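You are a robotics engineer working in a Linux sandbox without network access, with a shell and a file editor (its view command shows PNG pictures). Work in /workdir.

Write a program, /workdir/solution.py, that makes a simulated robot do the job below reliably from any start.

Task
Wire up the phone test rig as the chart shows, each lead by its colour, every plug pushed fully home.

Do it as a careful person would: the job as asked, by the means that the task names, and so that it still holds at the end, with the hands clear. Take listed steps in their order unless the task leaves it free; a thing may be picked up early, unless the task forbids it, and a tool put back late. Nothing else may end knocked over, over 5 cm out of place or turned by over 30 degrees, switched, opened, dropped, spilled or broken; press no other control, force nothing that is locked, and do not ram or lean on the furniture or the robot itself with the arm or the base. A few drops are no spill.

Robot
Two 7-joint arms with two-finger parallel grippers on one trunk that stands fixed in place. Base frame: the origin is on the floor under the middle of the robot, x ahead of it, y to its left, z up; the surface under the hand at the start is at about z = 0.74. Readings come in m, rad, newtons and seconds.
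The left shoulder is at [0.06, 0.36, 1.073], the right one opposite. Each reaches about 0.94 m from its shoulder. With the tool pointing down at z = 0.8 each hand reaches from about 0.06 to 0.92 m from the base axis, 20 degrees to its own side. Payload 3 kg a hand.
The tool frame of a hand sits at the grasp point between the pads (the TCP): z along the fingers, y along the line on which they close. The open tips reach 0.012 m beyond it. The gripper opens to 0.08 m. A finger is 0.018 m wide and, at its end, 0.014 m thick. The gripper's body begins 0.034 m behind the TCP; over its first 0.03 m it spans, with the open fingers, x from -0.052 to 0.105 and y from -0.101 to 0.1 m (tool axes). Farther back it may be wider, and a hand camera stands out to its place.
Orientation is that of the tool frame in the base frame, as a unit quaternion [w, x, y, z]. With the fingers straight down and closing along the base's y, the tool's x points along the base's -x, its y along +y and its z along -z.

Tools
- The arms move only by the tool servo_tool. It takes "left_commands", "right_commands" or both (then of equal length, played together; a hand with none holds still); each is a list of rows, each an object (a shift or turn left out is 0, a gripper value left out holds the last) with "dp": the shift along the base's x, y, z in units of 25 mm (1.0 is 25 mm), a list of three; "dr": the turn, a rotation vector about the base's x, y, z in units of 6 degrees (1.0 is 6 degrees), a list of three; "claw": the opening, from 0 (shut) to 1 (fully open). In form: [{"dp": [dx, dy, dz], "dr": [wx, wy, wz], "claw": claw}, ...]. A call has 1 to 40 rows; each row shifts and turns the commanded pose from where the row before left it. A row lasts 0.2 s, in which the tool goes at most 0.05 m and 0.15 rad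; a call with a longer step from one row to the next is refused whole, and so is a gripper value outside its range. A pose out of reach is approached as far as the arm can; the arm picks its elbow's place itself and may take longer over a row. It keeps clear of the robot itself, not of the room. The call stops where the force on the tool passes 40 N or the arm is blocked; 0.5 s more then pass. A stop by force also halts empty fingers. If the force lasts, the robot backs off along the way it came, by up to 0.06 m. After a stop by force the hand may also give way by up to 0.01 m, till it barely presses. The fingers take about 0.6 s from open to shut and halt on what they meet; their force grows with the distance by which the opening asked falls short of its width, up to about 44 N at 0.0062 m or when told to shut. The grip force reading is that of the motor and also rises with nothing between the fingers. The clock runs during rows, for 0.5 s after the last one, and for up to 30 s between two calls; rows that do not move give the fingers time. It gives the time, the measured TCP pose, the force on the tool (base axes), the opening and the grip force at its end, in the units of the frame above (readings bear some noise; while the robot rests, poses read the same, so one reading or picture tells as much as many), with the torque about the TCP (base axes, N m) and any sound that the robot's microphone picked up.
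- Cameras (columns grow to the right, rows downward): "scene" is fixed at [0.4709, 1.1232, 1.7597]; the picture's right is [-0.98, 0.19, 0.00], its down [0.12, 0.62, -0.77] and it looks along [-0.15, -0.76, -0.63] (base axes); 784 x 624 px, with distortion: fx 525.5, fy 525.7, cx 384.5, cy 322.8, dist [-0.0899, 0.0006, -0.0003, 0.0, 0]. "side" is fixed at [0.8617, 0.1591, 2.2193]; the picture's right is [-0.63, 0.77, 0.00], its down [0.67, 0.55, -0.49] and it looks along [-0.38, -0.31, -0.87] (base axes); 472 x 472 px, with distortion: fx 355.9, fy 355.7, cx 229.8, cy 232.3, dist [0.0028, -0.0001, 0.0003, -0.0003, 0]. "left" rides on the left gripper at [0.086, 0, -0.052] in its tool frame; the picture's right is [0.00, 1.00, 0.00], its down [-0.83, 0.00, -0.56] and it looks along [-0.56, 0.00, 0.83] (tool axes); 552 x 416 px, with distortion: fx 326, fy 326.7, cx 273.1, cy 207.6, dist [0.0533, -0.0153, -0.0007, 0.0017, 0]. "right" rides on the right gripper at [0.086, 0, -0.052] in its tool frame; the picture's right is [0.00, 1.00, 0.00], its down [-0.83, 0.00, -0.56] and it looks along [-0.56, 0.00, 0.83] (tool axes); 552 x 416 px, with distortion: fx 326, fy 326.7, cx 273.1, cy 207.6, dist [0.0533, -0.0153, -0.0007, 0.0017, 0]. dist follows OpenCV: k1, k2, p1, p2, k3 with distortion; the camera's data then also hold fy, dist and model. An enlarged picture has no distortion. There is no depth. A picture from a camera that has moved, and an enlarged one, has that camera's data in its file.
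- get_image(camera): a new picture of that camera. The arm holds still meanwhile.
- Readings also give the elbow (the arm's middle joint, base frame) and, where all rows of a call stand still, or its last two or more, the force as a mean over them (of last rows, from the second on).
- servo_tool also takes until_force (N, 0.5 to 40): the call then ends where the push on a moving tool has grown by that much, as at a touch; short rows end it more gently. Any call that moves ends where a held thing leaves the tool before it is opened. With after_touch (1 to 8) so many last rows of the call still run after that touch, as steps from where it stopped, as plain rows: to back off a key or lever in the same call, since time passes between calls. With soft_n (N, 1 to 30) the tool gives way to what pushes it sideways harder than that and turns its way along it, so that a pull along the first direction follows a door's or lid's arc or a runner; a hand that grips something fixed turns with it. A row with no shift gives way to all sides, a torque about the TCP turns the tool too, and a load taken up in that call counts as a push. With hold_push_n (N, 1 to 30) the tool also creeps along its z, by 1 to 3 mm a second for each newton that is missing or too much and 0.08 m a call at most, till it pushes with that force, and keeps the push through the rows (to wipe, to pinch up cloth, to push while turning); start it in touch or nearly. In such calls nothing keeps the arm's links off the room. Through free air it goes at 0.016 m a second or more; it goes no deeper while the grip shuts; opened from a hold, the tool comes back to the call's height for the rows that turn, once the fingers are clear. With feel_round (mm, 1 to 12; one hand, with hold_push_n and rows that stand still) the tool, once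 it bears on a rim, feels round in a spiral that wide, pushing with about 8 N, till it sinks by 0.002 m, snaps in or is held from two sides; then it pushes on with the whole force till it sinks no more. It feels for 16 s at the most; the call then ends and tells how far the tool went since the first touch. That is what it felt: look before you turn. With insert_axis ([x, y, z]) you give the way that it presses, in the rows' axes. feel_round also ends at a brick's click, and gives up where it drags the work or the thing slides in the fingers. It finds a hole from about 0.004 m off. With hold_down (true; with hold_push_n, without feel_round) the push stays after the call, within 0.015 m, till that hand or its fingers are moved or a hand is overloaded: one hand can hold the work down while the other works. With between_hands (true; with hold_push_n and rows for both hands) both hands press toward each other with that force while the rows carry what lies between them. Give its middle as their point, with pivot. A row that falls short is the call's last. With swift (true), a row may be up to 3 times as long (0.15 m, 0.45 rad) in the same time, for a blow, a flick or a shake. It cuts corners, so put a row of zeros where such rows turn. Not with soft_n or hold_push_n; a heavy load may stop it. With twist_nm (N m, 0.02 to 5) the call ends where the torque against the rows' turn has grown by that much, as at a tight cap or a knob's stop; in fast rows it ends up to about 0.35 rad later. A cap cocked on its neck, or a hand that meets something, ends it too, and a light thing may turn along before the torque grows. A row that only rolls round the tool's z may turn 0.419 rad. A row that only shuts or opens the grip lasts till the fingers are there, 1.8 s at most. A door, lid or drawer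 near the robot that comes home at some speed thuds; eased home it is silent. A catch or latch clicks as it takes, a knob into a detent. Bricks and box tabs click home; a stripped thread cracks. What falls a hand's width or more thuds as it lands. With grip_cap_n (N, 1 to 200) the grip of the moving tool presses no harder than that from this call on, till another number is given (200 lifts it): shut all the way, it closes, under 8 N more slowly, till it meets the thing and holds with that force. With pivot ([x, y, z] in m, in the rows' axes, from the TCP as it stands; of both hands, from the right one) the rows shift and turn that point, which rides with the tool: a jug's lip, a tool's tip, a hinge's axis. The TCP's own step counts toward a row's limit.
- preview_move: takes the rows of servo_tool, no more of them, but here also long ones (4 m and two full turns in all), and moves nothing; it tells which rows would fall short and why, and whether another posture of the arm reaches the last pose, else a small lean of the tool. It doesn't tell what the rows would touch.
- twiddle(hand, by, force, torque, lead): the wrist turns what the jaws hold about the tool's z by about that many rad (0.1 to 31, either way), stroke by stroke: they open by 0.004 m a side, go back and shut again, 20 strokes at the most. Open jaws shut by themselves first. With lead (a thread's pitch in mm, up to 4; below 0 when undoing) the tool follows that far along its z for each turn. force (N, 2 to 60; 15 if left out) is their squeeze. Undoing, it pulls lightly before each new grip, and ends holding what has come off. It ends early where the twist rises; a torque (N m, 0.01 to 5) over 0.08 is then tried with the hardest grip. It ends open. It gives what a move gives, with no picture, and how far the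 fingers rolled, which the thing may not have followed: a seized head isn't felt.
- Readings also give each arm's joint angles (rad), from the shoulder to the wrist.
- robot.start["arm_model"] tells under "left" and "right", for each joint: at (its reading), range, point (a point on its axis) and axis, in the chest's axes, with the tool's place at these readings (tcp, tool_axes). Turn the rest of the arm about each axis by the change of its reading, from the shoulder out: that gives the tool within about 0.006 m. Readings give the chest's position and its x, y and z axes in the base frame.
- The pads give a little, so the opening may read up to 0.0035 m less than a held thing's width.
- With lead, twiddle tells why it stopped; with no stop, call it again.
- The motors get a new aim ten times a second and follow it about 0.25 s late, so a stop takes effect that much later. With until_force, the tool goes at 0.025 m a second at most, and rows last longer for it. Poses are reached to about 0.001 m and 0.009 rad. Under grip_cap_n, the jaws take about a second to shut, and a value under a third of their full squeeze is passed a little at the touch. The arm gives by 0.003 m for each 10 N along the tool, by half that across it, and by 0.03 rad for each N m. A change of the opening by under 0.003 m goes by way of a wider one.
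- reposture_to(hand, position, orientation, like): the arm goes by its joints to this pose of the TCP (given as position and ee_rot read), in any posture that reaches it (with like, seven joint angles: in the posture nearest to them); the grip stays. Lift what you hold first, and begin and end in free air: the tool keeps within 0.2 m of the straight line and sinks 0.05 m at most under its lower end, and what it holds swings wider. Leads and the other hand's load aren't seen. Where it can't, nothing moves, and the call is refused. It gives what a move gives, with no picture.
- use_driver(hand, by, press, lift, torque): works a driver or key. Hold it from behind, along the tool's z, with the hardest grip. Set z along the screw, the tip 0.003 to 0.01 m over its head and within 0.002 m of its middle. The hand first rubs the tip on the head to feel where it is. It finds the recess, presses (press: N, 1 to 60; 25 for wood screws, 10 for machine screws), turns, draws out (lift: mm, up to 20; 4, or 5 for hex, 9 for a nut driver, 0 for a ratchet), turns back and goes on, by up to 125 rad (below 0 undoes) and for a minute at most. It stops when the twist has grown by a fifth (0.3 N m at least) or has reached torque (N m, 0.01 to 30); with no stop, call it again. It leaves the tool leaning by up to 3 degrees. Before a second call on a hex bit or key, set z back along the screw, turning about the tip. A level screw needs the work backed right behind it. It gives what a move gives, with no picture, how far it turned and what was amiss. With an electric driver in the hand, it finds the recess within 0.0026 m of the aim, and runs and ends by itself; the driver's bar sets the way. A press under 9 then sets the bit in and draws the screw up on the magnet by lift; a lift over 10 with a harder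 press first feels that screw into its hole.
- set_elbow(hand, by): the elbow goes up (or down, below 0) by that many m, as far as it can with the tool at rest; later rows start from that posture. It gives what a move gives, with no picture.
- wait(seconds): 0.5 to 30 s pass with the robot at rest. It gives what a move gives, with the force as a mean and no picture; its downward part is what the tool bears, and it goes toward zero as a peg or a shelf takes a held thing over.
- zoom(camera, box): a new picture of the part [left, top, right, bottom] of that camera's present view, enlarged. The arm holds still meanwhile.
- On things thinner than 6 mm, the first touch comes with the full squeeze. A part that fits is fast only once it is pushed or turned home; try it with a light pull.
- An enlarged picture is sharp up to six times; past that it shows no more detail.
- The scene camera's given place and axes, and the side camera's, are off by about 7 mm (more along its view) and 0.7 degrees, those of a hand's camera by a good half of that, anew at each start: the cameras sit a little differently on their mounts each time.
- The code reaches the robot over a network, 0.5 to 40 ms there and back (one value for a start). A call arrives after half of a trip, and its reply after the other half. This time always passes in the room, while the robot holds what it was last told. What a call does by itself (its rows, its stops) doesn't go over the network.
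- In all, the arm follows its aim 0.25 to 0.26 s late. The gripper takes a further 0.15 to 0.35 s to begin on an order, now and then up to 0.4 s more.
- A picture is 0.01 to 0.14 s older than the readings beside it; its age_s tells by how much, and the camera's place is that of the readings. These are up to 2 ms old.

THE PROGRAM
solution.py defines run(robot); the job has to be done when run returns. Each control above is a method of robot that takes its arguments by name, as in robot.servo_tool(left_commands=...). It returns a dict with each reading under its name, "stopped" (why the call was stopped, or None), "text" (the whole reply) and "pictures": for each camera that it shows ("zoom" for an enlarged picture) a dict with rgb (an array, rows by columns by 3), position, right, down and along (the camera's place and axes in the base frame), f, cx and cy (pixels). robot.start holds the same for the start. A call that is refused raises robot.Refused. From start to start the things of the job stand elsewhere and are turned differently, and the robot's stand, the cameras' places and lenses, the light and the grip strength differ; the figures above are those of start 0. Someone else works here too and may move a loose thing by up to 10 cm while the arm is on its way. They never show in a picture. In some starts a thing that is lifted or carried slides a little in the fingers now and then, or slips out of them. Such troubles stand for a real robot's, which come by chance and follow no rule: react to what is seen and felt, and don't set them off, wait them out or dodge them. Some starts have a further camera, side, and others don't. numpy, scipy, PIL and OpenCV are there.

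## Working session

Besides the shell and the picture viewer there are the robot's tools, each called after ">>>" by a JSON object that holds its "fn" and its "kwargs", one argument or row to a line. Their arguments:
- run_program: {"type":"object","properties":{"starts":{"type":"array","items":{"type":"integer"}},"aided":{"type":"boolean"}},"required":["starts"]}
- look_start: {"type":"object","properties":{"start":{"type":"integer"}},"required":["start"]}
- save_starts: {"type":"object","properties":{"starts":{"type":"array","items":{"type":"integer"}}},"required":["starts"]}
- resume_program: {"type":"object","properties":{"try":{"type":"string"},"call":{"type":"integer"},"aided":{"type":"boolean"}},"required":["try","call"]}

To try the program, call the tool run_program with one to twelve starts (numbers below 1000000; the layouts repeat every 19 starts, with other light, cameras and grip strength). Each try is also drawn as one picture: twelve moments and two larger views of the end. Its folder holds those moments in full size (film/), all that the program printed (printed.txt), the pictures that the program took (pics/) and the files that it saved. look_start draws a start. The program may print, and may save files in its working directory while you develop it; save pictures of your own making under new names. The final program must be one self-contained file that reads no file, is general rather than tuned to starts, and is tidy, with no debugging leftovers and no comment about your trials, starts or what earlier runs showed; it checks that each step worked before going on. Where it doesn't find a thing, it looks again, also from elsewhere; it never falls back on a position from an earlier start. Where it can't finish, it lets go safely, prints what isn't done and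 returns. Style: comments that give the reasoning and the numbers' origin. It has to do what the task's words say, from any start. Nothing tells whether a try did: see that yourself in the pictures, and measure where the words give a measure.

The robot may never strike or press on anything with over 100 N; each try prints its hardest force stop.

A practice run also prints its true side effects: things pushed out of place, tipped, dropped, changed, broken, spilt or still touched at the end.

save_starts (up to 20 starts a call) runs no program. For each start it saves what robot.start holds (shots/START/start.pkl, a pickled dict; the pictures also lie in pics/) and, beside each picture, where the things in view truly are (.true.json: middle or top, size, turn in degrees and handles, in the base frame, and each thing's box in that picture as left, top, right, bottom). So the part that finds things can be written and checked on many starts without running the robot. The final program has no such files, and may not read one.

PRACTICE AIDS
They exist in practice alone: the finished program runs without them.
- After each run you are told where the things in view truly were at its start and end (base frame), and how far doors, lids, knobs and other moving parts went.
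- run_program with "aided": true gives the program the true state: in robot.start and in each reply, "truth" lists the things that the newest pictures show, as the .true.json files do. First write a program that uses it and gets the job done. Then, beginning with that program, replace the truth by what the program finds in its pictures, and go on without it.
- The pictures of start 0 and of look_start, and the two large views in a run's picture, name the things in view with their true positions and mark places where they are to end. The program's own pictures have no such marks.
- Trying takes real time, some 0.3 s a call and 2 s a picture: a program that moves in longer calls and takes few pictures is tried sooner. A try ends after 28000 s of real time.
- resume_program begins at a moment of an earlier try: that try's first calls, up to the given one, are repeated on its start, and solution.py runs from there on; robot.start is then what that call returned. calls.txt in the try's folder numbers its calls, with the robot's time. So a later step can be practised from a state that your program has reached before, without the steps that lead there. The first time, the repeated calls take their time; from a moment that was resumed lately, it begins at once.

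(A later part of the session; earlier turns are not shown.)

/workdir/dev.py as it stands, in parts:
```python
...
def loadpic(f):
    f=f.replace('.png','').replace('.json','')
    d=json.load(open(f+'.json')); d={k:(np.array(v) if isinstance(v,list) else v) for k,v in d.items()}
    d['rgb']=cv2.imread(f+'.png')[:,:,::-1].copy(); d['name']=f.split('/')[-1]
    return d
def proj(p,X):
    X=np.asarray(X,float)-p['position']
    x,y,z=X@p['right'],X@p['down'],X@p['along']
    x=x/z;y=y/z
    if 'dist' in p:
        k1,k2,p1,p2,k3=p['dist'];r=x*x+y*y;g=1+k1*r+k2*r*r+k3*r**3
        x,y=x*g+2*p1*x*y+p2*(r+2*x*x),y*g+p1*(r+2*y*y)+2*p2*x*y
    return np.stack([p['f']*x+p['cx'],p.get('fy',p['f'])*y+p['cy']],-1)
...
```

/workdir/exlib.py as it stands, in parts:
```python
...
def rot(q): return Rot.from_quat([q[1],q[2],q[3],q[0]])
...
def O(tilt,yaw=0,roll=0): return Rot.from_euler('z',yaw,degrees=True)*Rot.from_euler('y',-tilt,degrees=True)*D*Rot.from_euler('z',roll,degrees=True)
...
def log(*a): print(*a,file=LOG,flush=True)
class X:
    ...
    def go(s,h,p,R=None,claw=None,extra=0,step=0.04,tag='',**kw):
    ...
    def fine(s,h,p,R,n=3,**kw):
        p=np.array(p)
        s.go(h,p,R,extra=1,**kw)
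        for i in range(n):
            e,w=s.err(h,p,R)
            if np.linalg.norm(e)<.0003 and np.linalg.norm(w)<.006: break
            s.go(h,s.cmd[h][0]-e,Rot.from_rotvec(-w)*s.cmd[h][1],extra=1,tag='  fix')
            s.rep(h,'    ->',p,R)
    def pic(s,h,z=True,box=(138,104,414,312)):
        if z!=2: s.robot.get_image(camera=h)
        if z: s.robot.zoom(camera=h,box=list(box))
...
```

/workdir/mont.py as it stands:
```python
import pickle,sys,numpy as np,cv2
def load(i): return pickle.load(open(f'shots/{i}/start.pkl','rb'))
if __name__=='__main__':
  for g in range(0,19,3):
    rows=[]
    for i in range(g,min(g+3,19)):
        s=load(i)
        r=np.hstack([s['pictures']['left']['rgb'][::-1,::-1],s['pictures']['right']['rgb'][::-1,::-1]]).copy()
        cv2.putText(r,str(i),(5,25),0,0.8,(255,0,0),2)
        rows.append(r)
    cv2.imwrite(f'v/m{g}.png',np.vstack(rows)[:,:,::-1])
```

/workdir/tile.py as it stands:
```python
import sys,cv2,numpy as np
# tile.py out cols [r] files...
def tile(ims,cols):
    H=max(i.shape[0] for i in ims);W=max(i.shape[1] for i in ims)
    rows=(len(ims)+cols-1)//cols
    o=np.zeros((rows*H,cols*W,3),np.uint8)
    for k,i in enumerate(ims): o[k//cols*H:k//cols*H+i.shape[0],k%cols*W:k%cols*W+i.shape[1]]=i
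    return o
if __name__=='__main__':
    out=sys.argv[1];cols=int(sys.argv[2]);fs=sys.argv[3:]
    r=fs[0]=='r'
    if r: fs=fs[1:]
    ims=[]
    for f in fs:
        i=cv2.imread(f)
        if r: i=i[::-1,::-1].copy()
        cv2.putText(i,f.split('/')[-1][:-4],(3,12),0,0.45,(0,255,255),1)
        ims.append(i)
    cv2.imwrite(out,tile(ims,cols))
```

View /workdir/v/a.png

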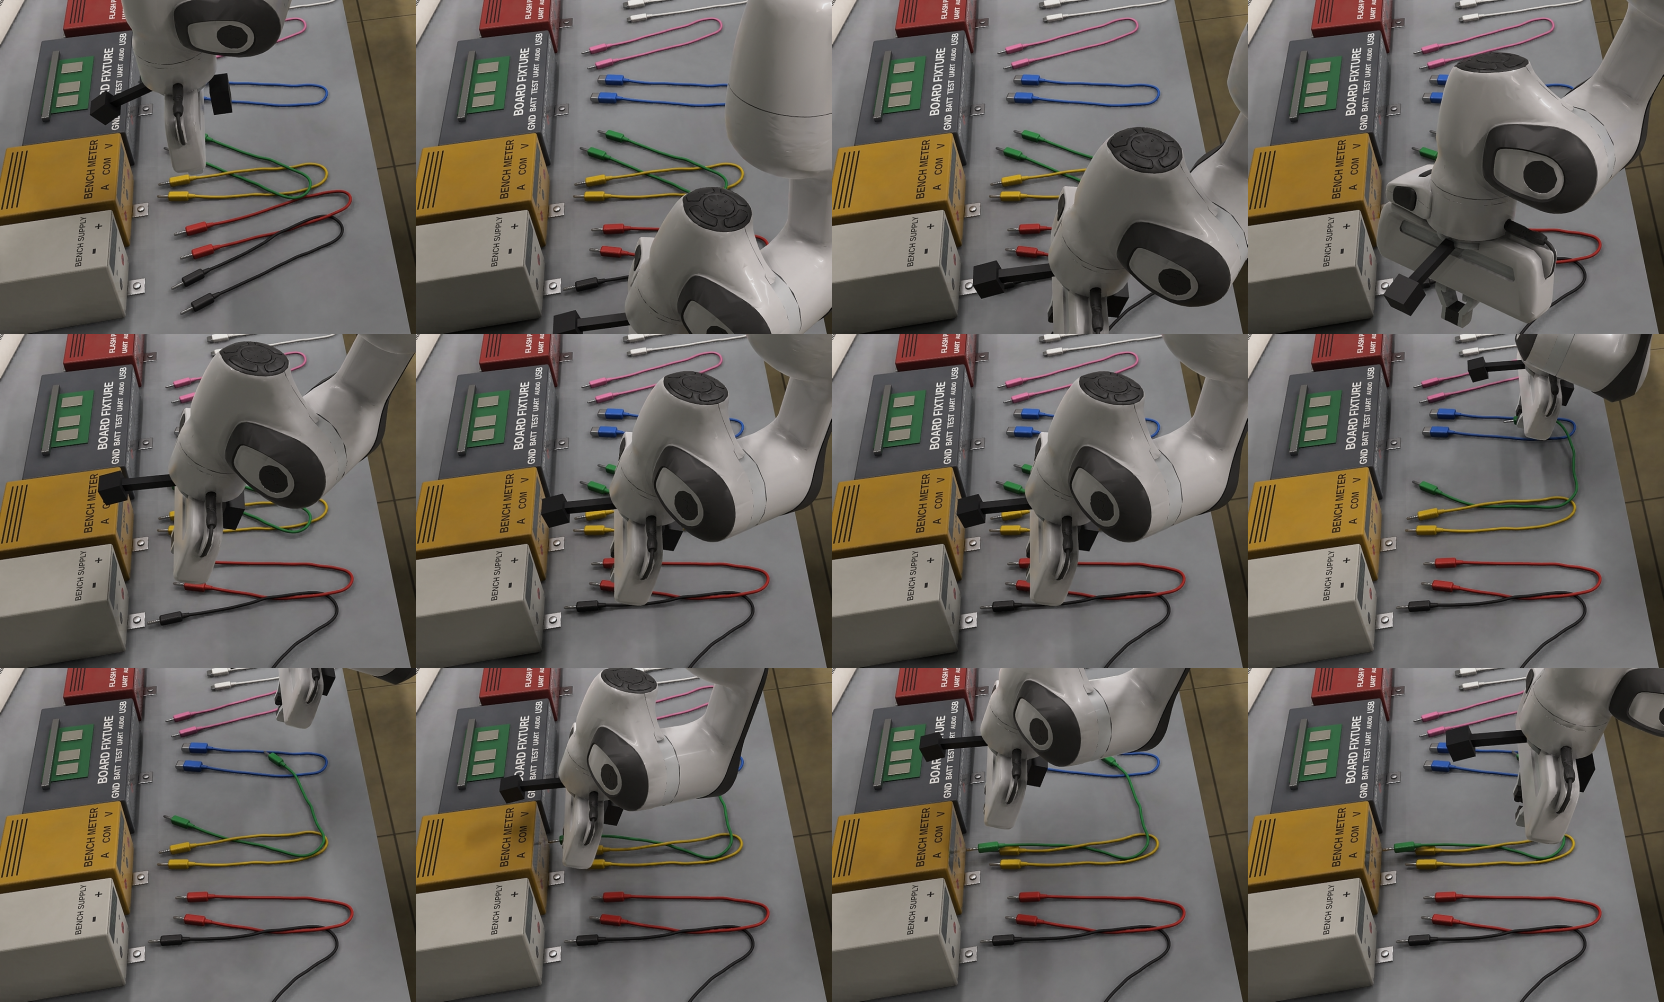

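```bash
cd /workdir; cat exlib.py > solution.py; cat >> solution.py <<'E'
def run(robot):
    x=X(robot); h='right'
    x.go('left',[0.45,0.35,1.0],O(0,0,0))
    x.go(h,[0.6,-0.2,0.95],O(0,0,-90))
    x.go(h,[0.6,-0.2,0.92],O(0,0,-179))
    def sync():
        if x.r['stopped']: x.cmd[h]=(np.array(x.r[h+'_position']),rot(x.r[h+'_ee_rot']))
    def one(c,yaw,sy,H,pin,tests):
        log('=====',c)
        a=np.radians(yaw); u=np.array([np.cos(a),np.sin(a),0])
        g=np.array([*c,0.755])-0.003*u
        x.go(h,[*g[:2],0.85],O(15,yaw,180),claw=0.33)
        x.fine(h,g+[0,0,0.012],O(15,yaw,180),n=1,step=.02)
        x.go(h,g,step=0.003,extra=1,tag='down')
        x.go(h,x.cmd[h][0],claw=0,extra=3,tag='shut'); x.pic(h,2,(206,190,344,294))
        off=np.array([*c,0.74+H/2])-x.r[h+'_position']; off=np.array([off@u+0.014+pin,0,off[2]])
        x.go(h,g+[0,0,0.04],step=0.01,extra=1,tag='lift'); x.pic(h,2,(206,190,344,294))
        for dy,dz,pitch,yw,roll,feel in tests:
            Q=Rot.from_euler('zyx',[yw,-pitch,roll],degrees=True)
            o=Q.apply(off)
            p=np.array([0.7123-0.003,sy+dy/1e3,0.775+dz/1e3])-o
            x.fine(h,p,Q*O(15,0,180),n=2,step=.01)
            e=(np.array(x.r[h+'_position'])-p)*1e3
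            if feel:
                x.r=robot.servo_tool(right_commands=[{}]*3,hold_push_n=15,feel_round=4,insert_axis=[1,0,0])
                x.cmd[h]=(np.array(x.r[h+'_position']),rot(x.r[h+'_ee_rot']))
            else:
                x.go(h,x.cmd[h][0]+[0.003+pin+0.005,0,0],step=.001,until_force=14); sync()
            t=(np.array(x.r[h+'_position'])+o-[0.7123,sy,0.775])*1e3
            log('TEST',round(dy+e[1],1),round(dz+e[2],1),pitch,yw,roll,feel,'tip',t.round(1),x.r[h+'_contact_force'],x.r.get('heard'),x.r['time'],(x.r['stopped'] or '')[:90],x.r['text'].split('\n')[-2:] if feel else '')
            if t[0]>2:
                x.go(h,x.cmd[h][0]-[t[0]/1e3+0.006,0,0],step=.002,until_force=25); sync()
                log('   out',((np.array(x.r[h+'_position'])+o-[0.7123,sy,0.775])*1e3).round(1),x.r[h+'_contact_force'],x.r.get('heard'),(x.r['stopped'] or '')[:90])
            x.go(h,p-[0.003,0,0],step=.004); sync()
        x.go(h,[0.62,sy,0.79],O(15,0,180),step=.02); x.pic(h,2,(206,190,344,294))
        x.go(h,g+[0,0,0.02],O(15,yaw,180),step=.02); x.go(h,g+[0,0,0.002],step=.004)
        x.go(h,x.cmd[h][0],claw=0.3,extra=3,tag='open')
        x.go(h,x.cmd[h][0]+[-0.02,0,0.08],step=0.02)
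    T=[(0,0,0,0,0,0),(0,1.5,0,0,0,0),(0,-1.5,0,0,0,0),(1.5,0,0,0,0,0),(0,2.5,0,0,0,0),(2.5,0,0,0,0,0),(0,0,6,0,0,0),(0,0,0,6,0,0),(0,0,0,0,6,0),(0,0,-12,0,0,0),(2,3,0,0,0,1)]
    one([0.5787,-0.2170],2,-0.1053,0.007,0.0065,T)
    one([0.6302,-0.0183],-15,-0.0292,0.012,0.013,T)
E
```

```text
(no output)
```

>>> {"fn": "run_program", "kwargs": {
  "starts": [0]
}}

```text
start 0: the program ran to its end; ended at 242 s after 158 calls; force stops 0; side effects: none; picture: runs/007_start0/film.png
truly, at the start (base frame, m): black test lead middle [0.514, 0.303, 0.743]; black plug middle [0.621, 0.37, 0.745], turned -66.0 degrees; black plug middle [0.633, 0.329, 0.745], turned -66.0 degrees; red test lead middle [0.504, 0.247, 0.744]; red plug middle [0.621, 0.289, 0.745], turned -79.0 degrees; red plug middle [0.629, 0.248, 0.745], turned -81.0 degrees; yellow test lead middle [0.53, 0.177, 0.743]; yellow plug middle [0.653, 0.183, 0.745], turned -101.0 degrees; yellow plug middle [0.651, 0.155, 0.746], turned -89.0 degrees; green test lead middle [0.538, 0.156, 0.745]; green plug middle [0.649, 0.099, 0.745], turned -124.0 degrees; green plug middle [0.623, 0.067, 0.745], turned -123.0 degrees; blue test lead middle [0.51, -0.008, 0.742]; blue plug middle [0.633, -0.019, 0.746], turned -105.0 degrees; blue plug middle [0.622, -0.059, 0.746], turned -105.0 degrees; pink test lead middle [0.526, -0.152, 0.742]
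truly, at the end (base frame, m): black test lead middle [0.514, 0.303, 0.743]; black plug middle [0.621, 0.37, 0.745], turned -66.0 degrees; black plug middle [0.633, 0.329, 0.745], turned -66.0 degrees; red test lead middle [0.504, 0.247, 0.744]; red plug middle [0.621, 0.289, 0.745], turned -79.0 degrees; red plug middle [0.629, 0.248, 0.745], turned -81.0 degrees; yellow test lead middle [0.53, 0.177, 0.743]; yellow plug middle [0.653, 0.183, 0.745], turned -101.0 degrees; yellow plug middle [0.651, 0.155, 0.746], turned -89.0 degrees; green test lead middle [0.538, 0.156, 0.745]; green plug middle [0.649, 0.099, 0.745], turned -124.0 degrees; green plug middle [0.623, 0.067, 0.745], turned -123.0 degrees; blue test lead middle [0.512, -0.027, 0.742]; blue plug middle [0.632, -0.018, 0.746], turned -103.0 degrees; blue plug middle [0.631, -0.074, 0.746], turned -104.0 degrees; pink test lead middle [0.57, -0.124, 0.742]
```

```bash
cd /workdir; grep -e TEST -e shut -e '  out' -e === runs/007*/log.txt | cut -c1-330; python3 tile.py v/a.png 3 runs/007*/pics/*zoom.png
```

```text
===== [0.5787, -0.217]
shut r 15.3 [0.5755, -0.2164, 0.7542] e [-0.2  0.7 -0.8] [ 1. -2.  3.] F [-0.1, 0.0, 0.1] w 0.0115 44.1  
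TEST 0.0 0.3 0 0 0 0 tip [ 7.5 -0.1  0.4] [-10.7, 1.5, 1.1] snap 26.6  
   out [-2.5 -1.3  0.4] [0.9, 0.8, -0.2] pop 
TEST 0.1 1.1 0 0 0 0 tip [5.9 0.5 0.7] [4.8, 0.2, -2.2] snap 35.1 stopped in row 12 (right hand): the force on the tool changed by as much as was asked; the 
   out [-6.9 -0.5  0.8] [-1.7, -0.2, 0.6] pop 
TEST 0.2 -2.3 0 0 0 0 tip [ 1.   0.8 -2.3] [-0.9, 0.4, 1.0] None 43.5 stopped in row 12 (right hand): the force on the tool changed by as much as was asked; the 
TEST 2.3 -0.7 0 0 0 0 tip [ 0.9  1.6 -0.6] [-4.1, 0.1, 0.9] None 50.0 stopped in row 11 (right hand): the force on the tool changed by as much as was asked; the 
TEST -0.2 2.1 0 0 0 0 tip [7.8 0.2 1.2] [-1.6, -0.2, -0.7] snap 57.6 stopped in row 15 (right hand): the force on the tool changed by as much as was asked; the 
   out [-5.8  1.4  2.4] [-0.7, -0.2, -0.9] pop 
TEST 3.3 -1.1 0 0 0 0 tip [ 1.1  3.3 -1.2] [-0.8, 0.1, 0.1] None 65.8 stopped in row 10 (right hand): the force on the tool changed by as much as was asked; the 
TEST 0.5 0.8 6 0 0 0 tip [5.8 0.3 1.2] [3.7, -0.5, -1.3] None 72.8 stopped in row 13 (right hand): the force on the tool changed by as much as was asked; the 
   out [-7.7  1.8  1.6] [0.8, 0.3, -0.6] None 
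TEST -1.1 -0.3 0 6 0 0 tip [ 1.1 -0.5 -1.7] [-3.4, 0.5, 0.6] None 81.1 stopped in row 11 (right hand): the force on the tool changed by as much as was asked; the 
TEST 0.2 -0.3 0 0 6 0 tip [3.4 0.7 1.1] [0.4, -0.5, 0.9] None 88.0 stopped in row 12 (right hand): the force on the tool changed by as much as was asked; the 
   out [-5.   0.5 -1. ] [0.4, 1.1, -0.7] None 
TEST 0.2 0.3 -12 0 0 0 tip [4.  0.4 0.7] [2.0, -0.7, 0.0] None 96.1 stopped in row 11 (right hand): the force on the tool changed by as much as was asked; the 
   out [-7.2 -0.5  0.7] [-0.7, -0.1, 0.2] None 
TEST 2.8 2.6 0 0 0 1 tip [7.7 0.1 1.6] [-1.4, -0.2, 0.7] snap 108.2 stopped in row 3 (right hand): it sank and bears again, or is held from two sides; the com ['heard: snap', 'stopped in row 3 (right hand): it sank and bears again, or is held from two sides; the commanded pose is now the measured one']
   out [-5.8  0.7  0.7] [-0.4, -0.5, -0.4] pop 
===== [0.6302, -0.0183]
shut r 127.4 [0.6278, -0.0189, 0.7551] e [ 0.5 -1.4  0.1] [ 2. -1.  2.] F [-0.6, -0.1, 1.1] w 0.0143 44.2  
TEST 0.1 -0.9 0 0 0 0 tip [ 2.5 -0.2  0.2] [-0.3, -0.3, 2.3] None 135.5 stopped in row 9 (right hand): the force on the tool changed by as much as was asked; the  
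   out [-5.7 -0.5 -0.3] [0.2, -0.3, 0.3] None 
TEST -0.4 1.5 0 0 0 0 tip [13.9  0.4  0.6] [-11.7, -1.2, 0.1] snap 145.6  
   out [-1.2 -0.3  2.2] [0.5, -0.4, -0.4] pop 
TEST 1.2 -0.7 0 0 0 0 tip [2.3 0.9 0.3] [0.2, -1.1, 1.1] None 153.5 stopped in row 6 (right hand): the force on the tool changed by as much as was asked; the  
   out [-6.   1.3 -0.5] [0.3, -0.2, -0.2] None 
TEST 2.1 -0.5 0 0 0 0 tip [11.8  0.4  0.6] [5.5, 0.6, -1.1] None 163.3 stopped in row 20 (right hand): the force on the tool changed by as much as was asked; the 
   out [-8.6  1.3  1.3] [-0.2, 0.3, 0.0] None 
TEST 0.5 2.3 0 0 0 0 tip [13.9  0.3  0.8] [-1.0, 0.3, -1.0] snap 174.2 stopped in row 22 (right hand): the force on the tool changed by as much as was asked; the 
   out [-6.2 -0.8  1.2] [-0.4, -0.6, -1.0] pop 
TEST 2.4 -0.5 0 0 0 0 tip [ 1.2  3.1 -1.1] [-3.4, -0.8, 1.3] None 182.8 stopped in row 10 (right hand): the force on the tool changed by as much as was asked; the 
TEST 0.3 -0.4 6 0 0 0 tip [ 2.6  0.6 -0. ] [0.5, -0.1, 3.2] None 188.7 stopped in row 8 (right hand): the force on the tool changed by as much as was asked; the  
   out [-6.1 -0.3 -1.2] [-0.1, -0.1, -0.2] None 
TEST 0.4 0.2 0 6 0 0 tip [10.1  0.6  0.1] [0.8, 1.0, -0.1] None 198.2 stopped in row 17 (right hand): the force on the tool changed by as much as was asked; the 
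   out [-6.6 -0.3  0.2] [0.9, 0.0, 0.8] None 
TEST -0.6 0.0 0 0 6 0 tip [8.5 0.2 0.1] [0.7, 1.6, -0.4] None 208.6 stopped in row 19 (right hand): the force on the tool changed by as much as was asked; the 
   out [-5.6 -0.9  0.2] [0.3, -0.5, 0.0] None 
TEST 0.7 0.2 -12 0 0 0 tip [ 7.   0.4 -0.1] [0.6, -0.5, -1.9] None 218.6 stopped in row 17 (right hand): the force on the tool changed by as much as was asked; the 
   out [-7.5  0.6  0.1] [0.0, 0.6, 0.4] None 
TEST 2.3 2.3 0 0 0 1 tip [14.1  0.1  0.9] [-1.6, -0.6, 0.2] snap 231.2 stopped in row 3 (right hand): it sank and bears again, or is held from two sides; the com ['heard: snap', 'stopped in row 3 (right hand): it sank and bears again, or is held from two sides; the commanded pose is now the measured one']
   out [-5.4  1.2  0.3] [0.2, 0.1, 0.4] pop 
```

View /workdir/v/a.png

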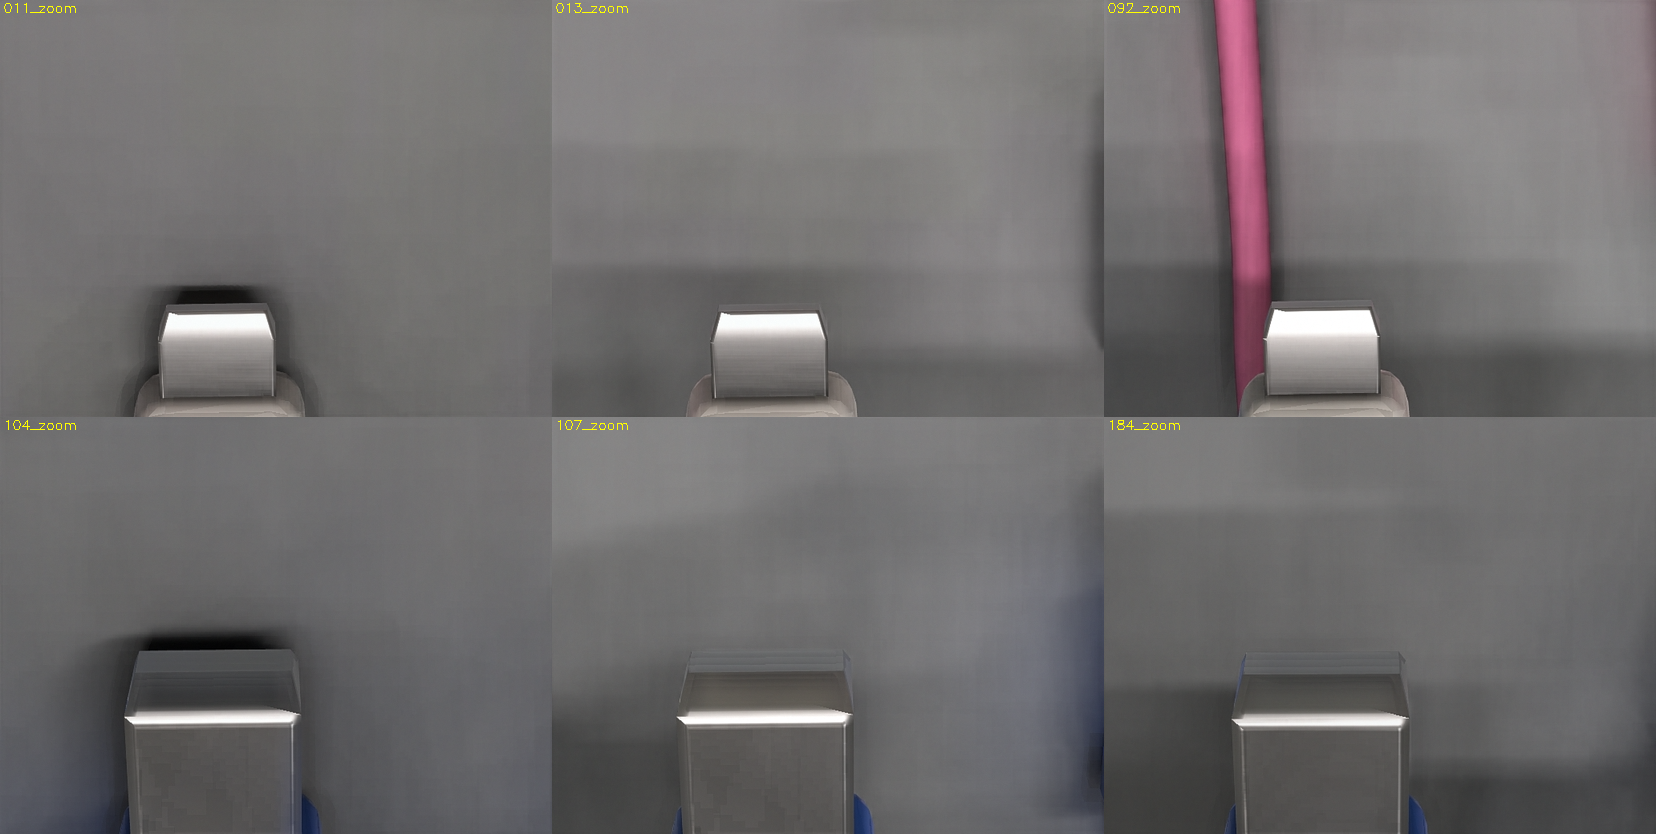

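```bash
cd /workdir; cat > colstat.py <<'E'
from dev import *
import pickle
from mont import load
H=np.zeros((200,720)); 
out=[]
for i in range(19):
    s=load(i)
    for h in('left','right'):
        p=s['pictures'][h]
        rgb=p['rgb'].astype(np.float32)
        # pixels that fall on the bench in front of the boxes
        g=np.stack(np.meshgrid(np.arange(.42,.66,.001),np.arange(-.5,.4,.001),indexing='ij'),-1)
        uv=proj(p,np.concatenate([g,np.full(g.shape[:2]+(1,),.745)],-1)).reshape(-1,2)
        d=(np.concatenate([g,np.full(g.shape[:2]+(1,),.745)],-1).reshape(-1,3)-p['position']); ok=np.abs(d@p['right']/(d@p['along']))<1
        ok&=(uv[:,0]>0)&(uv[:,0]<551)&(uv[:,1]>0)&(uv[:,1]<290)
        if ok.sum()<2000: continue
        c=rgb[uv[ok,1].round().astype(int),uv[ok,0].round().astype(int)]
        med=np.median(c,0); c=c/med
        hsv=cv2.cvtColor(c[None].astype(np.float32),cv2.COLOR_RGB2HSV)[0]
        out.append((i,h,med.round().tolist()))
        H+=np.histogram2d(hsv[:,1],(hsv[:,0]+60)%360,bins=[200,720],range=[[0,1],[0,360]])[0]
print(out)
im=np.clip(np.log1p(H)*50,0,255).astype(np.uint8); im=cv2.applyColorMap(cv2.resize(im,None,fx=2,fy=2),cv2.COLORMAP_VIRIDIS)
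for a in range(0,360,20): cv2.putText(im,str((a-60)%360),(a*4,395),0,.4,(255,255,255)); cv2.line(im,(a*4,380),(a*4,400),(255,255,255))
cv2.imwrite('v/a.png',im)
E
python3 colstat.py
```

```text
[(0, 'left', [130.0, 128.0, 127.0]), (0, 'right', [152.0, 145.0, 148.0]), (1, 'left', [118.0, 118.0, 117.0]), (1, 'right', [114.0, 110.0, 113.0]), (2, 'left', [109.0, 109.0, 108.0]), (2, 'right', [125.0, 128.0, 132.0]), (3, 'left', [110.0, 117.0, 123.0]), (3, 'right', [99.0, 112.0, 124.0]), (4, 'left', [89.0, 93.0, 98.0]), (4, 'right', [96.0, 101.0, 109.0]), (5, 'left', [122.0, 127.0, 124.0]), (5, 'right', [149.0, 152.0, 152.0]), (6, 'left', [122.0, 119.0, 112.0]), (6, 'right', [110.0, 110.0, 103.0]), (7, 'left', [137.0, 142.0, 142.0]), (7, 'right', [122.0, 129.0, 132.0]), (8, 'left', [146.0, 148.0, 147.0]), (8, 'right', [160.0, 158.0, 163.0]), (9, 'left', [153.0, 155.0, 159.0]), (9, 'right', [150.0, 148.0, 156.0]), (10, 'left', [152.0, 157.0, 163.0]), (10, 'right', [159.0, 157.0, 161.0]), (11, 'left', [87.0, 90.0, 90.0]), (11, 'right', [126.0, 119.0, 118.0]), (12, 'left', [92.0, 92.0, 95.0]), (12, 'right', [103.0, 84.0, 99.0]), (13, 'left', [121.0, 116.0, 115.0]), (13, 'right', [124.0, 121.0, 125.0]), (14, 'left', [132.0, 131.0, 131.0]), (14, 'right', [130.0, 129.0, 134.0]), (15, 'left', [136.0, 145.0, 151.0]), (15, 'right', [135.0, 135.0, 145.0]), (16, 'left', [93.0, 90.0, 86.0]), (16, 'right', [114.0, 107.0, 115.0]), (17, 'left', [103.0, 107.0, 110.0]), (17, 'right', [115.0, 117.0, 122.0]), (18, 'left', [100.0, 102.0, 105.0]), (18, 'right', [136.0, 134.0, 130.0])]
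```

View /workdir/v/a.png

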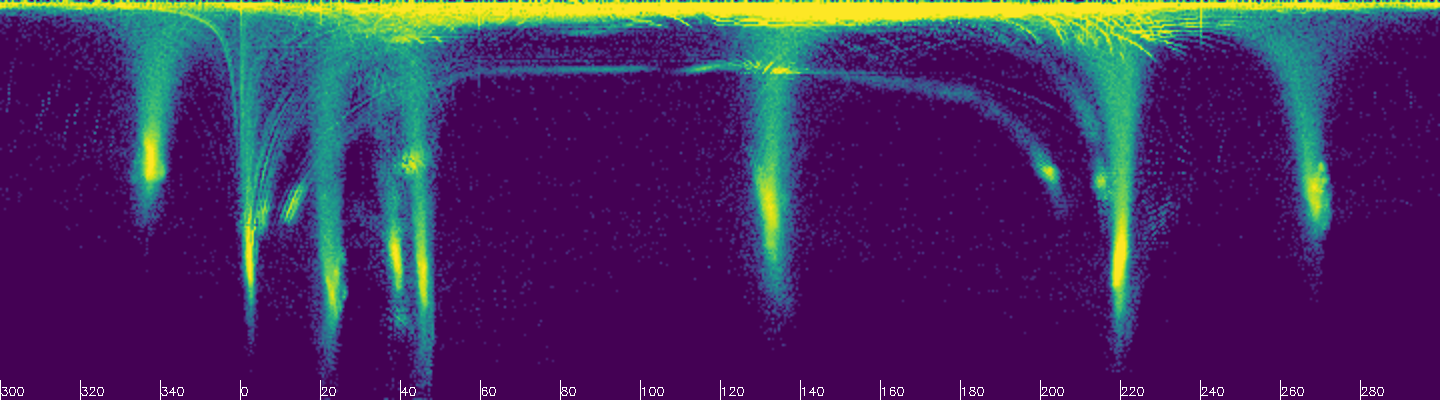

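```bash
mkdir -p /workdir/src; cd /workdir; cat > src/a_model.py <<'E'
"""Wire up the phone test rig as its chart shows.

The two hand cameras are first calibrated on the rig's own sockets. Then, plug by plug: one hand
finds the plug from above and picks it up, the other hand's camera measures from the side how it
sits in the fingers, and the plug is felt into its socket until it snaps home.

Places are in the bench frame (metres): the origin lies on the bench under the leftmost socket, x
points into the instruments, y to the left and z up. Loose plugs therefore have x < 0.
"""
from collections import namedtuple
from itertools import product

import cv2
import numpy as np
from scipy.optimize import least_squares
from scipy.spatial.transform import Rotation
import pickle  #DBG
LOG = []  #DBG
def log(*a):  #DBG
    if not LOG: LOG.append(open('log.txt', 'w'))  #DBG
    print(*[np.round(v, 4).tolist() if isinstance(v, (np.ndarray, float)) else v for v in a], file=LOG[0], flush=True)  #DBG

# ---------------------------------------------------------------------------------------------
# The equipment. Sizes are the parts' own, measured in calibrated close-up pictures.
# ---------------------------------------------------------------------------------------------

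BENCH_Z = 0.74          # the bench top in the base frame, as the robot's data sheet gives it
SOCKET_PITCH = 0.038
SOCKET_Z = 0.035
BOX_MARGIN = 0.025      # a case reaches this far beyond its outer sockets
BOX_DEPTH = 0.15

# Name, height, distance from the previous socket to its first one, and its sockets.
INSTRUMENTS = [
    ("SUPPLY", 0.102, 0.0, [("-", "banana"), ("+", "banana")]),
    ("METER", 0.093, 0.073, [("A", "banana"), ("COM", "banana"), ("V", "banana")]),
    ("FIXTURE", 0.070, 0.072, [("GND", "banana"), ("BATT", "banana"), ("TEST", "banana"),
                               ("UART", "uart"), ("AUDIO", "audio"), ("USB", "usb-c")]),
    ("PROGRAMMER", 0.070, 0.068, [("UART", "uart"), ("AUDIO", "audio"), ("USB", "usb-c"),
                                  ("12V", "barrel")]),
    ("HUB", 0.070, 0.065, [("1", "usb-a"), ("2", "usb-a"), ("12V", "barrel")]),
]

# Width and height of the moulded body, length of the metal tip, and the half sizes of the inner
# outline printed round the socket (one number for a circle).
Kind = namedtuple("Kind", "width height tip outline")
KINDS = {
    "banana": Kind(0.011, 0.011, 0.016, (0.0029,)),
    "audio": Kind(0.010, 0.010, 0.014, (0.0027,)),
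    "barrel": Kind(0.011, 0.011, 0.0095, (0.0037,)),
    "uart": Kind(0.015, 0.012, 0.013, (0.0068, 0.005)),
    "usb-c": Kind(0.012, 0.007, 0.0065, (0.0052, 0.0024)),
    "usb-a": Kind(0.016, 0.008, 0.010, (0.007, 0.0032)),
}
BODY_LENGTH = 0.028     # of every plug
BOOT_LENGTH = 0.009     # the tapered strain relief behind the body
CABLE_RADIUS = 0.002

# Hue (degrees) and saturation of the coloured leads once the grey bench is balanced to neutral.
HUES = {"pink": (337, 0.40), "red": (2, 0.62), "orange": (23, 0.70), "yellow": (45, 0.70),
        "green": (132, 0.52), "blue": (220, 0.65), "purple": (268, 0.48)}
COLOURS = list(HUES) + ["black", "white"]

Socket = namedtuple("Socket", "name kind place")


def lay_out_rig():
    """The sockets from left to right, and each instrument's case as (low corner, high corner)."""
    sockets, cases, y = [], {}, 0.0
    for box, height, gap, ports in INSTRUMENTS:
        first = y - gap
        for i, (label, kind) in enumerate(ports):
            y = first - i * SOCKET_PITCH
            sockets.append(Socket(f"{box} {label}", kind, np.array([0.0, y, SOCKET_Z])))
        cases[box] = (np.array([0.0, y - BOX_MARGIN, 0.0]),
                      np.array([BOX_DEPTH, first + BOX_MARGIN, height]))
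    return sockets, cases


SOCKETS, CASES = lay_out_rig()
X, Y, Z = np.eye(3)


class Trouble(Exception):
    """A step did not work; the message says what was seen or felt."""


# ---------------------------------------------------------------------------------------------
# Poses
# ---------------------------------------------------------------------------------------------

class Pose:
    """A rigid placement: position p and rotation matrix r."""

    def __init__(self, p=(0, 0, 0), r=np.eye(3)):
        self.p, self.r = np.array(p, float), np.array(r, float)

    def __matmul__(self, other):
        return Pose(self.apply(other.p), self.r @ other.r)

    def apply(self, points):
        return np.asarray(points) @ self.r.T + self.p

    def inverse(self):
        return Pose(-self.r.T @ self.p, self.r.T)

    def shifted(self, by):
        return Pose(self.p + by, self.r)

    def turn_to(self, other):
        return Rotation.from_matrix(other.r @ self.r.T).as_rotvec()

    def toward(self, other, share):
        return Pose(self.p + share * (other.p - self.p), turned(share * self.turn_to(other)) @ self.r)

    @property
    def heading(self):
        return np.arctan2(self.r[1, 0], self.r[0, 0])


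def turned(rotation_vector):
    return Rotation.from_rotvec(rotation_vector).as_matrix()


def unit(v):
    return v / np.linalg.norm(v, axis=-1, keepdims=True)


def wrap(angle):
    return (angle + np.pi) % (2 * np.pi) - np.pi


def camera_behind(heading, tilt):
    """Fingers down but for `tilt` toward `heading`; the camera trails and looks that way."""
    return turned(heading * Z) @ turned(-tilt * Y) @ np.diag([-1.0, 1.0, -1.0])


def camera_ahead(heading, tilt):
    """The same with the hand turned round, so that the tilt lifts the camera over the cases."""
    return camera_behind(heading + np.pi, -tilt)


def ramp(value, low, high):
    return np.clip((value - low) / (high - low), 0, 1)


E
cat > src/b_view.py <<'E'
# ---------------------------------------------------------------------------------------------
# Pictures
# ---------------------------------------------------------------------------------------------

def stated_camera_pose(picture):
    axes = np.column_stack([picture[k] for k in ("right", "down", "along")])
    return Pose(picture["position"], Rotation.from_matrix(axes).as_matrix())


class View:
    """A picture, white-balanced, with its camera's pose."""

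    def __init__(self, picture, pose, cast=(1, 1, 1)):
        self.picture, self.pose = picture, pose
        self.rgb = picture["rgb"].astype(np.float32) / np.float32(cast)

    def project(self, points):
        c = (np.asarray(points) - self.pose.p) @ self.pose.r
        depth = np.maximum(c[..., 2], 1e-4)
        # The lens model folds back far outside the picture, so such points are held at its rim.
        x, y = np.clip(c[..., 0] / depth, -1.3, 1.3), np.clip(c[..., 1] / depth, -1.3, 1.3)
        data = self.picture
        k1, k2, p1, p2, k3 = data.get("dist", np.zeros(5))
        rr = x * x + y * y
        gain = 1 + rr * (k1 + rr * (k2 + rr * k3))
        u = x * gain + 2 * p1 * x * y + p2 * (rr + 2 * x * x)
        v = y * gain + 2 * p2 * x * y + p1 * (rr + 2 * y * y)
        return np.stack([data["f"] * u + data["cx"], data.get("fy", data["f"]) * v + data["cy"]], -1)

    def shows(self, points, border=0):
        pixels, size = self.project(points), np.array(self.rgb.shape[1::-1])
        return ((pixels >= border) & (pixels <= size - 1 - border)).all(-1)

    def sample(self, image, points, outside=cv2.BORDER_REPLICATE):
        """The values of `image` (sized like the picture) at a 2-D array of points."""
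        pixels = self.project(points).astype(np.float32)
        return cv2.remap(image, pixels[..., 0], pixels[..., 1], cv2.INTER_LINEAR, borderMode=outside)


def blurred(image, sigma):
    return cv2.GaussianBlur(image, (0, 0), sigma)


def hue_match(rgb, colour):
    """0..1: how fully a pixel is covered by this coloured lead."""
    hue, saturation = HUES[colour]
    hsv = cv2.cvtColor(np.maximum(rgb, 1e-3).astype(np.float32), cv2.COLOR_RGB2HSV)
    off = np.abs((hsv[..., 0] - hue + 180) % 360 - 180)
    # The closest hues are 21 degrees apart; a half-covered pixel has half the saturation.
    return ramp(-off, -14, -8) * ramp(hsv[..., 1] / saturation, 0.25, 0.75) * ramp(hsv[..., 2], 12, 25)


def colour_cast(picture):
    """The tint of the light and the camera, read off the grey that fills most of a bench view."""
    rgb = picture["rgb"].reshape(-1, 3).astype(np.float32) + 1
    grey = rgb[(rgb.min(1) > 0.72 * rgb.max(1)) & (rgb.max(1) > 50) & (rgb.max(1) < 220)]
    return np.median(grey / grey.mean(1, keepdims=True), 0)


def grid(origin, row_step, column_step, rows, columns):
    return (np.asarray(origin) + np.arange(rows)[:, None, None] * row_step
            + np.arange(columns)[None, :, None] * column_step)


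# ---------------------------------------------------------------------------------------------
# Finding the rig, and calibrating the cameras on it
# ---------------------------------------------------------------------------------------------

def rough_rig_place(views):
    """The bench frame to about a centimetre, from the three coloured cases in base-frame views."""
    places = grid([0.5, -0.1, BENCH_Z], 0.006 * X, 0.006 * Y, 75, 140).reshape(-1, 1, 3)
    scores = []
    for box, colour in (("METER", "yellow"), ("PROGRAMMER", "red"), ("HUB", "blue")):
        low, high = CASES[box]
        across = np.linspace(low[1] + 0.008, high[1] - 0.008, 9)
        inside = [(x, y, z) for y in across
                  for x, z in ((0.005, high[2]), (0.04, high[2]), (0, 0.008), (0, 0.02))]
        outside = [(x, y, 0) for y in across for x in (-0.008, -0.02)]
        outside += [(0, y, z) for y in (low[1] - 0.008, high[1] + 0.008) for z in (0.02, 0.04, 0.06)]
        best = 0
        for view in views:
            match = hue_match(view.rgb, colour).astype(np.float32)
            on, off = (view.sample(match, places + np.array(points), cv2.BORDER_CONSTANT).mean(1)
                       for points in (inside, outside))
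            best = np.maximum(best, on - off)
        scores.append(best)
    total = np.sum(scores, 0)
    if total.max() < 1.0:       # less than two of the three cases fit
        raise Trouble("the instruments were not found")
    log('rough', places[total.argmax(), 0], np.array(scores)[:, total.argmax()])  #DBG
    return Pose(places[total.argmax(), 0])


FACE_STEP = 0.00025     # metres per pixel of a squared-up front panel


def line_strength(image):
    """Strong on thin lines and on edges alike, as an outline is one or the other by its case."""
    return blurred(np.abs(blurred(image, 1.2) - blurred(image, 3.5)), 1.5)


def socket_template(kind):
    """The two outlines printed round a socket: 15.5 mm across if round, else 21 x 15.5 mm."""
    z, y = np.abs(np.mgrid[-40:41, -52:53]) * FACE_STEP
    inner = KINDS[kind].outline
    if len(inner) == 1:
        gaps = [np.hypot(y, z) - radius for radius in (inner[0], 0.0077)]
    else:
        gaps = [np.maximum(y - a, z - b) for a, b in (inner, (0.0105, 0.0077))]
    return sum(np.exp(-0.5 * (gap / 0.0009) ** 2) for gap in gaps).astype(np.float32)


def peak(score):
    """Row and column of the highest value, to a fraction of a pixel; None if it is at the rim."""
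    i, j = np.unravel_index(score.argmax(), score.shape)
    if not (0 < i < score.shape[0] - 1 and 0 < j < score.shape[1] - 1):
        return None
    return np.array([k + 0.5 * (a - c) / min(a - 2 * b + c, -1e-9)
                     for k, (a, b, c) in ((i, score[i - 1:i + 2, j]), (j, score[i, j - 1:j + 2]))])


def find_sockets(view, reach):
    """(socket, pixel) for the sockets that the view shows within `reach` of where they should be."""
    grey, margin, found = np.log(view.rgb.mean(2) + 20), int(reach / FACE_STEP), []
    for socket in SOCKETS:
        if not view.shows(socket.place, 20) or unit(socket.place - view.pose.p)[0] < 0.45:
            continue
        template = socket_template(socket.kind)
        rows, columns = np.array(template.shape) + 2 * margin
        corner = socket.place + FACE_STEP * (rows // 2 * Z + columns // 2 * Y)
        panel = view.sample(grey, grid(corner, -FACE_STEP * Z, -FACE_STEP * Y, rows, columns))
        score = cv2.matchTemplate(line_strength(panel), template, cv2.TM_CCOEFF_NORMED)
        at = peak(score)
        if at is not None and score.max() > 0.3:
            down, right = (at - margin) * FACE_STEP
            found.append((socket, view.project(socket.place - down * Z - right * Y)))
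    return found


def calibrate(shots, bench):
    """Fit the bench frame and each camera's mounting error to pictures of the sockets.

    `shots` maps each hand to its pictures. Returns the frame, the errors and the mean miss.
    """
    def unpack(v):
        frame = Pose(bench.p + v[:3], turned(v[3] * Z))
        return frame, {hand: Pose(e[:3], turned(e[3:])) for hand, e in zip(shots, v[4:].reshape(-1, 6))}

    views = [(hand, stated_camera_pose(picture), View(picture, None))
             for hand in shots for picture in shots[hand]]

    def place_views(v):
        frame, errors = unpack(v)
        for hand, stated, view in views:
            view.pose = frame.inverse() @ stated @ errors[hand]

    def misses(v):
        place_views(v)
        return np.concatenate([((view.project(places) - pixels) / view.picture["f"]
                                * np.linalg.norm(places - view.pose.p, axis=1)[:, None]).ravel()
                               for view, places, pixels in seen])

    # The data sheet's mounting errors (4 mm, 0.4 degrees) serve as a weak prior.
    spread = np.array([1, 1, 0.005, 0.1] + len(shots) * (3 * [0.004] + 3 * [0.007]))
    v = np.zeros(len(spread))
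    for reach, noise in ((0.014, 0.001), (0.006, 0.0003), (0.003, 0.00015)):
        place_views(v)
        seen = [(view, np.array([s.place for s, _ in found]), np.array([p for _, p in found]))
                for _, _, view in views if (found := find_sockets(view, reach))]
        if len(seen) < 0.7 * len(views):
            raise Trouble("too few sockets were seen to calibrate the cameras")
        fit = least_squares(lambda u: np.r_[misses(u) / noise, u / spread], v, loss="cauchy", x_scale=0.001)
        v = fit.x
        log('calib', [len(s[1]) for s in seen], np.median(np.abs(misses(v))) * 1e3, v * 1e3)  #DBG
    calibrate.fit, calibrate.seen, calibrate.miss = fit, seen, misses(v)  #DBG
    return *unpack(v), np.median(np.abs(misses(v)))


E
cat > t1.py <<'E'
exec(open('src/a_model.py').read()+open('src/b_view.py').read())
log=lambda *a:print(*[np.round(v,3).tolist() if isinstance(v,(np.ndarray,float)) else v for v in a])
from dev import loadpic,glob
from mont import load
for i in range(19):
    s=load(i)
    try:
        vs=[View(p,stated_camera_pose(p),colour_cast(p)) for p in (s['pictures']['left'],s['pictures']['right'])]
        print(i,end=' ');b=rough_rig_place(vs)
    except Trouble as e: print(e)
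shots={'left':[],'right':[]}
for f in sorted(glob.glob('runs/003_start0/pics/*t.png')):
    p=loadpic(f); n=int(p['name'][:3])
    if 20<n<80: shots[p['name'][4:]].append(p)
for d in ([0,0,0],[.008,.008,0],[-.008,-.008,0]):
    fr,er,m=calibrate(shots,Pose(np.array([.712,.344,.74])+d)); print(fr.p)
E
time python3 t1.py
```

```text
0 rough [0.716, 0.338, 0.74] [0.8690000176429749, 0.871999979019165, 0.7860000133514404]
1 rough [0.764, 0.44, 0.74] [0.9879999756813049, 0.9020000100135803, 0.7960000038146973]
2 rough [0.71, 0.296, 0.74] [0.5379999876022339, 0.9739999771118164, 0.9269999861717224]
3 rough [0.668, 0.296, 0.74] [0.5249999761581421, 0.9879999756813049, 0.9419999718666077]
4 rough [0.614, 0.248, 0.74] [0.875, 0.9919999837875366, 0.8709999918937683]
5 rough [0.662, 0.392, 0.74] [0.9679999947547913, 0.8610000014305115, 0.6570000052452087]
6 rough [0.662, 0.344, 0.74] [0.9679999947547913, 0.7450000047683716, 0.5410000085830688]
7 rough [0.668, 0.446, 0.74] [0.9800000190734863, 0.9259999990463257, 0.8109999895095825]
8 rough [0.662, 0.392, 0.74] [0.9940000176429749, 0.9539999961853027, 0.7369999885559082]
9 rough [0.764, 0.344, 0.74] [0.746999979019165, 1.0, 0.8349999785423279]
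10 rough [0.77, 0.296, 0.74] [0.9829999804496765, 0.8809999823570251, 0.8240000009536743]
11 rough [0.71, 0.296, 0.74] [0.8889999985694885, 0.9359999895095825, 0.828000009059906]
12 rough [0.614, 0.392, 0.74] [0.9359999895095825, 0.6880000233650208, 0.5860000252723694]
13 rough [0.716, 0.344, 0.74] [0.8500000238418579, 0.7829999923706055, 0.7440000176429749]
14 rough [0.77, 0.446, 0.74] [0.9150000214576721, 0.9309999942779541, 0.7990000247955322]
15 rough [0.758, 0.338, 0.74] [0.9950000047683716, 0.9670000076293945, 0.7519999742507935]
16 rough [0.62, 0.392, 0.74] [0.4440000057220459, 0.8230000138282776, 0.5170000195503235]
17 rough [0.668, 0.248, 0.74] [0.9399999976158142, 0.9829999804496765, 0.8700000047683716]
18 rough [0.764, 0.248, 0.74] [0.9240000247955322, 0.9520000219345093, 0.7990000247955322]
calib [5, 6, 7, 7, 8, 7, 7, 6, 6, 8, 8] 0.112 [1.115, -0.095, 0.296, -1.231, 1.336, -0.751, -3.882, -4.821, -4.777, 6.134, 3.672, -0.188, 1.491, -1.586, 4.309, 4.239]
calib [5, 6, 7, 7, 8, 7, 7, 6, 7, 8, 8] 0.083 [0.946, -0.11, -0.214, -1.245, 1.551, -1.927, -3.586, -8.112, -5.72, 7.013, 3.738, -0.894, 1.692, -2.534, 3.888, 4.27]
calib [5, 6, 7, 7, 8, 1, 7, 7, 6, 7, 8, 8] 0.075 [0.784, -0.173, -0.023, -1.054, 1.832, -2.029, -3.568, -9.181, -7.296, 7.189, 3.578, -0.771, 1.486, -2.508, 4.386, 4.16]
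[0.71278418 0.34382671 0.73997721]
calib [5, 6, 7, 7, 5, 1, 3, 5, 4, 4, 8, 4] 0.118 [-6.952, -8.15, 0.295, -0.523, 0.942, -0.378, -3.892, -2.973, -3.148, 6.077, 4.283, -0.334, 0.991, -2.917, 0.358, 3.596]
calib [5, 6, 7, 7, 8, 7, 7, 6, 7, 8, 8, 1] 0.085 [-7.069, -8.11, -0.356, -1.263, 1.613, -2.049, -3.485, -8.084, -6.033, 7.014, 3.715, -1.041, 1.752, -2.586, 4.003, 4.349]
calib [5, 6, 7, 7, 8, 1, 7, 7, 6, 7, 8, 8, 1] 0.075 [-7.196, -8.158, -0.367, -1.107, 1.853, -2.301, -3.372, -9.13, -7.326, 7.233, 3.621, -1.072, 1.67, -2.548, 4.277, 4.201]
[0.71280426 0.34384221 0.73963332]
calib [3, 4, 5, 7, 6, 6, 7, 6, 6, 7, 6] 0.105 [8.494, 7.741, 0.156, -0.665, 0.212, -0.466, -3.652, -1.844, -0.107, 6.61, 3.437, -0.407, 1.166, -1.378, 4.628, 3.709]
calib [5, 6, 7, 7, 8, 7, 7, 6, 7, 8, 8] 0.086 [8.928, 7.886, -0.235, -1.241, 1.611, -1.892, -3.563, -7.818, -6.004, 6.999, 3.734, -0.923, 1.697, -2.544, 3.889, 4.302]
calib [5, 6, 7, 7, 8, 1, 7, 7, 6, 7, 8, 8] 0.076 [8.792, 7.826, -0.05, -1.064, 1.838, -2.041, -3.551, -9.145, -7.326, 7.207, 3.583, -0.8, 1.506, -2.545, 4.355, 4.172]
[0.71279189 0.34382574 0.73995013]
real	0m35.356s
user	0m31.870s
sys	0m4.096s
```

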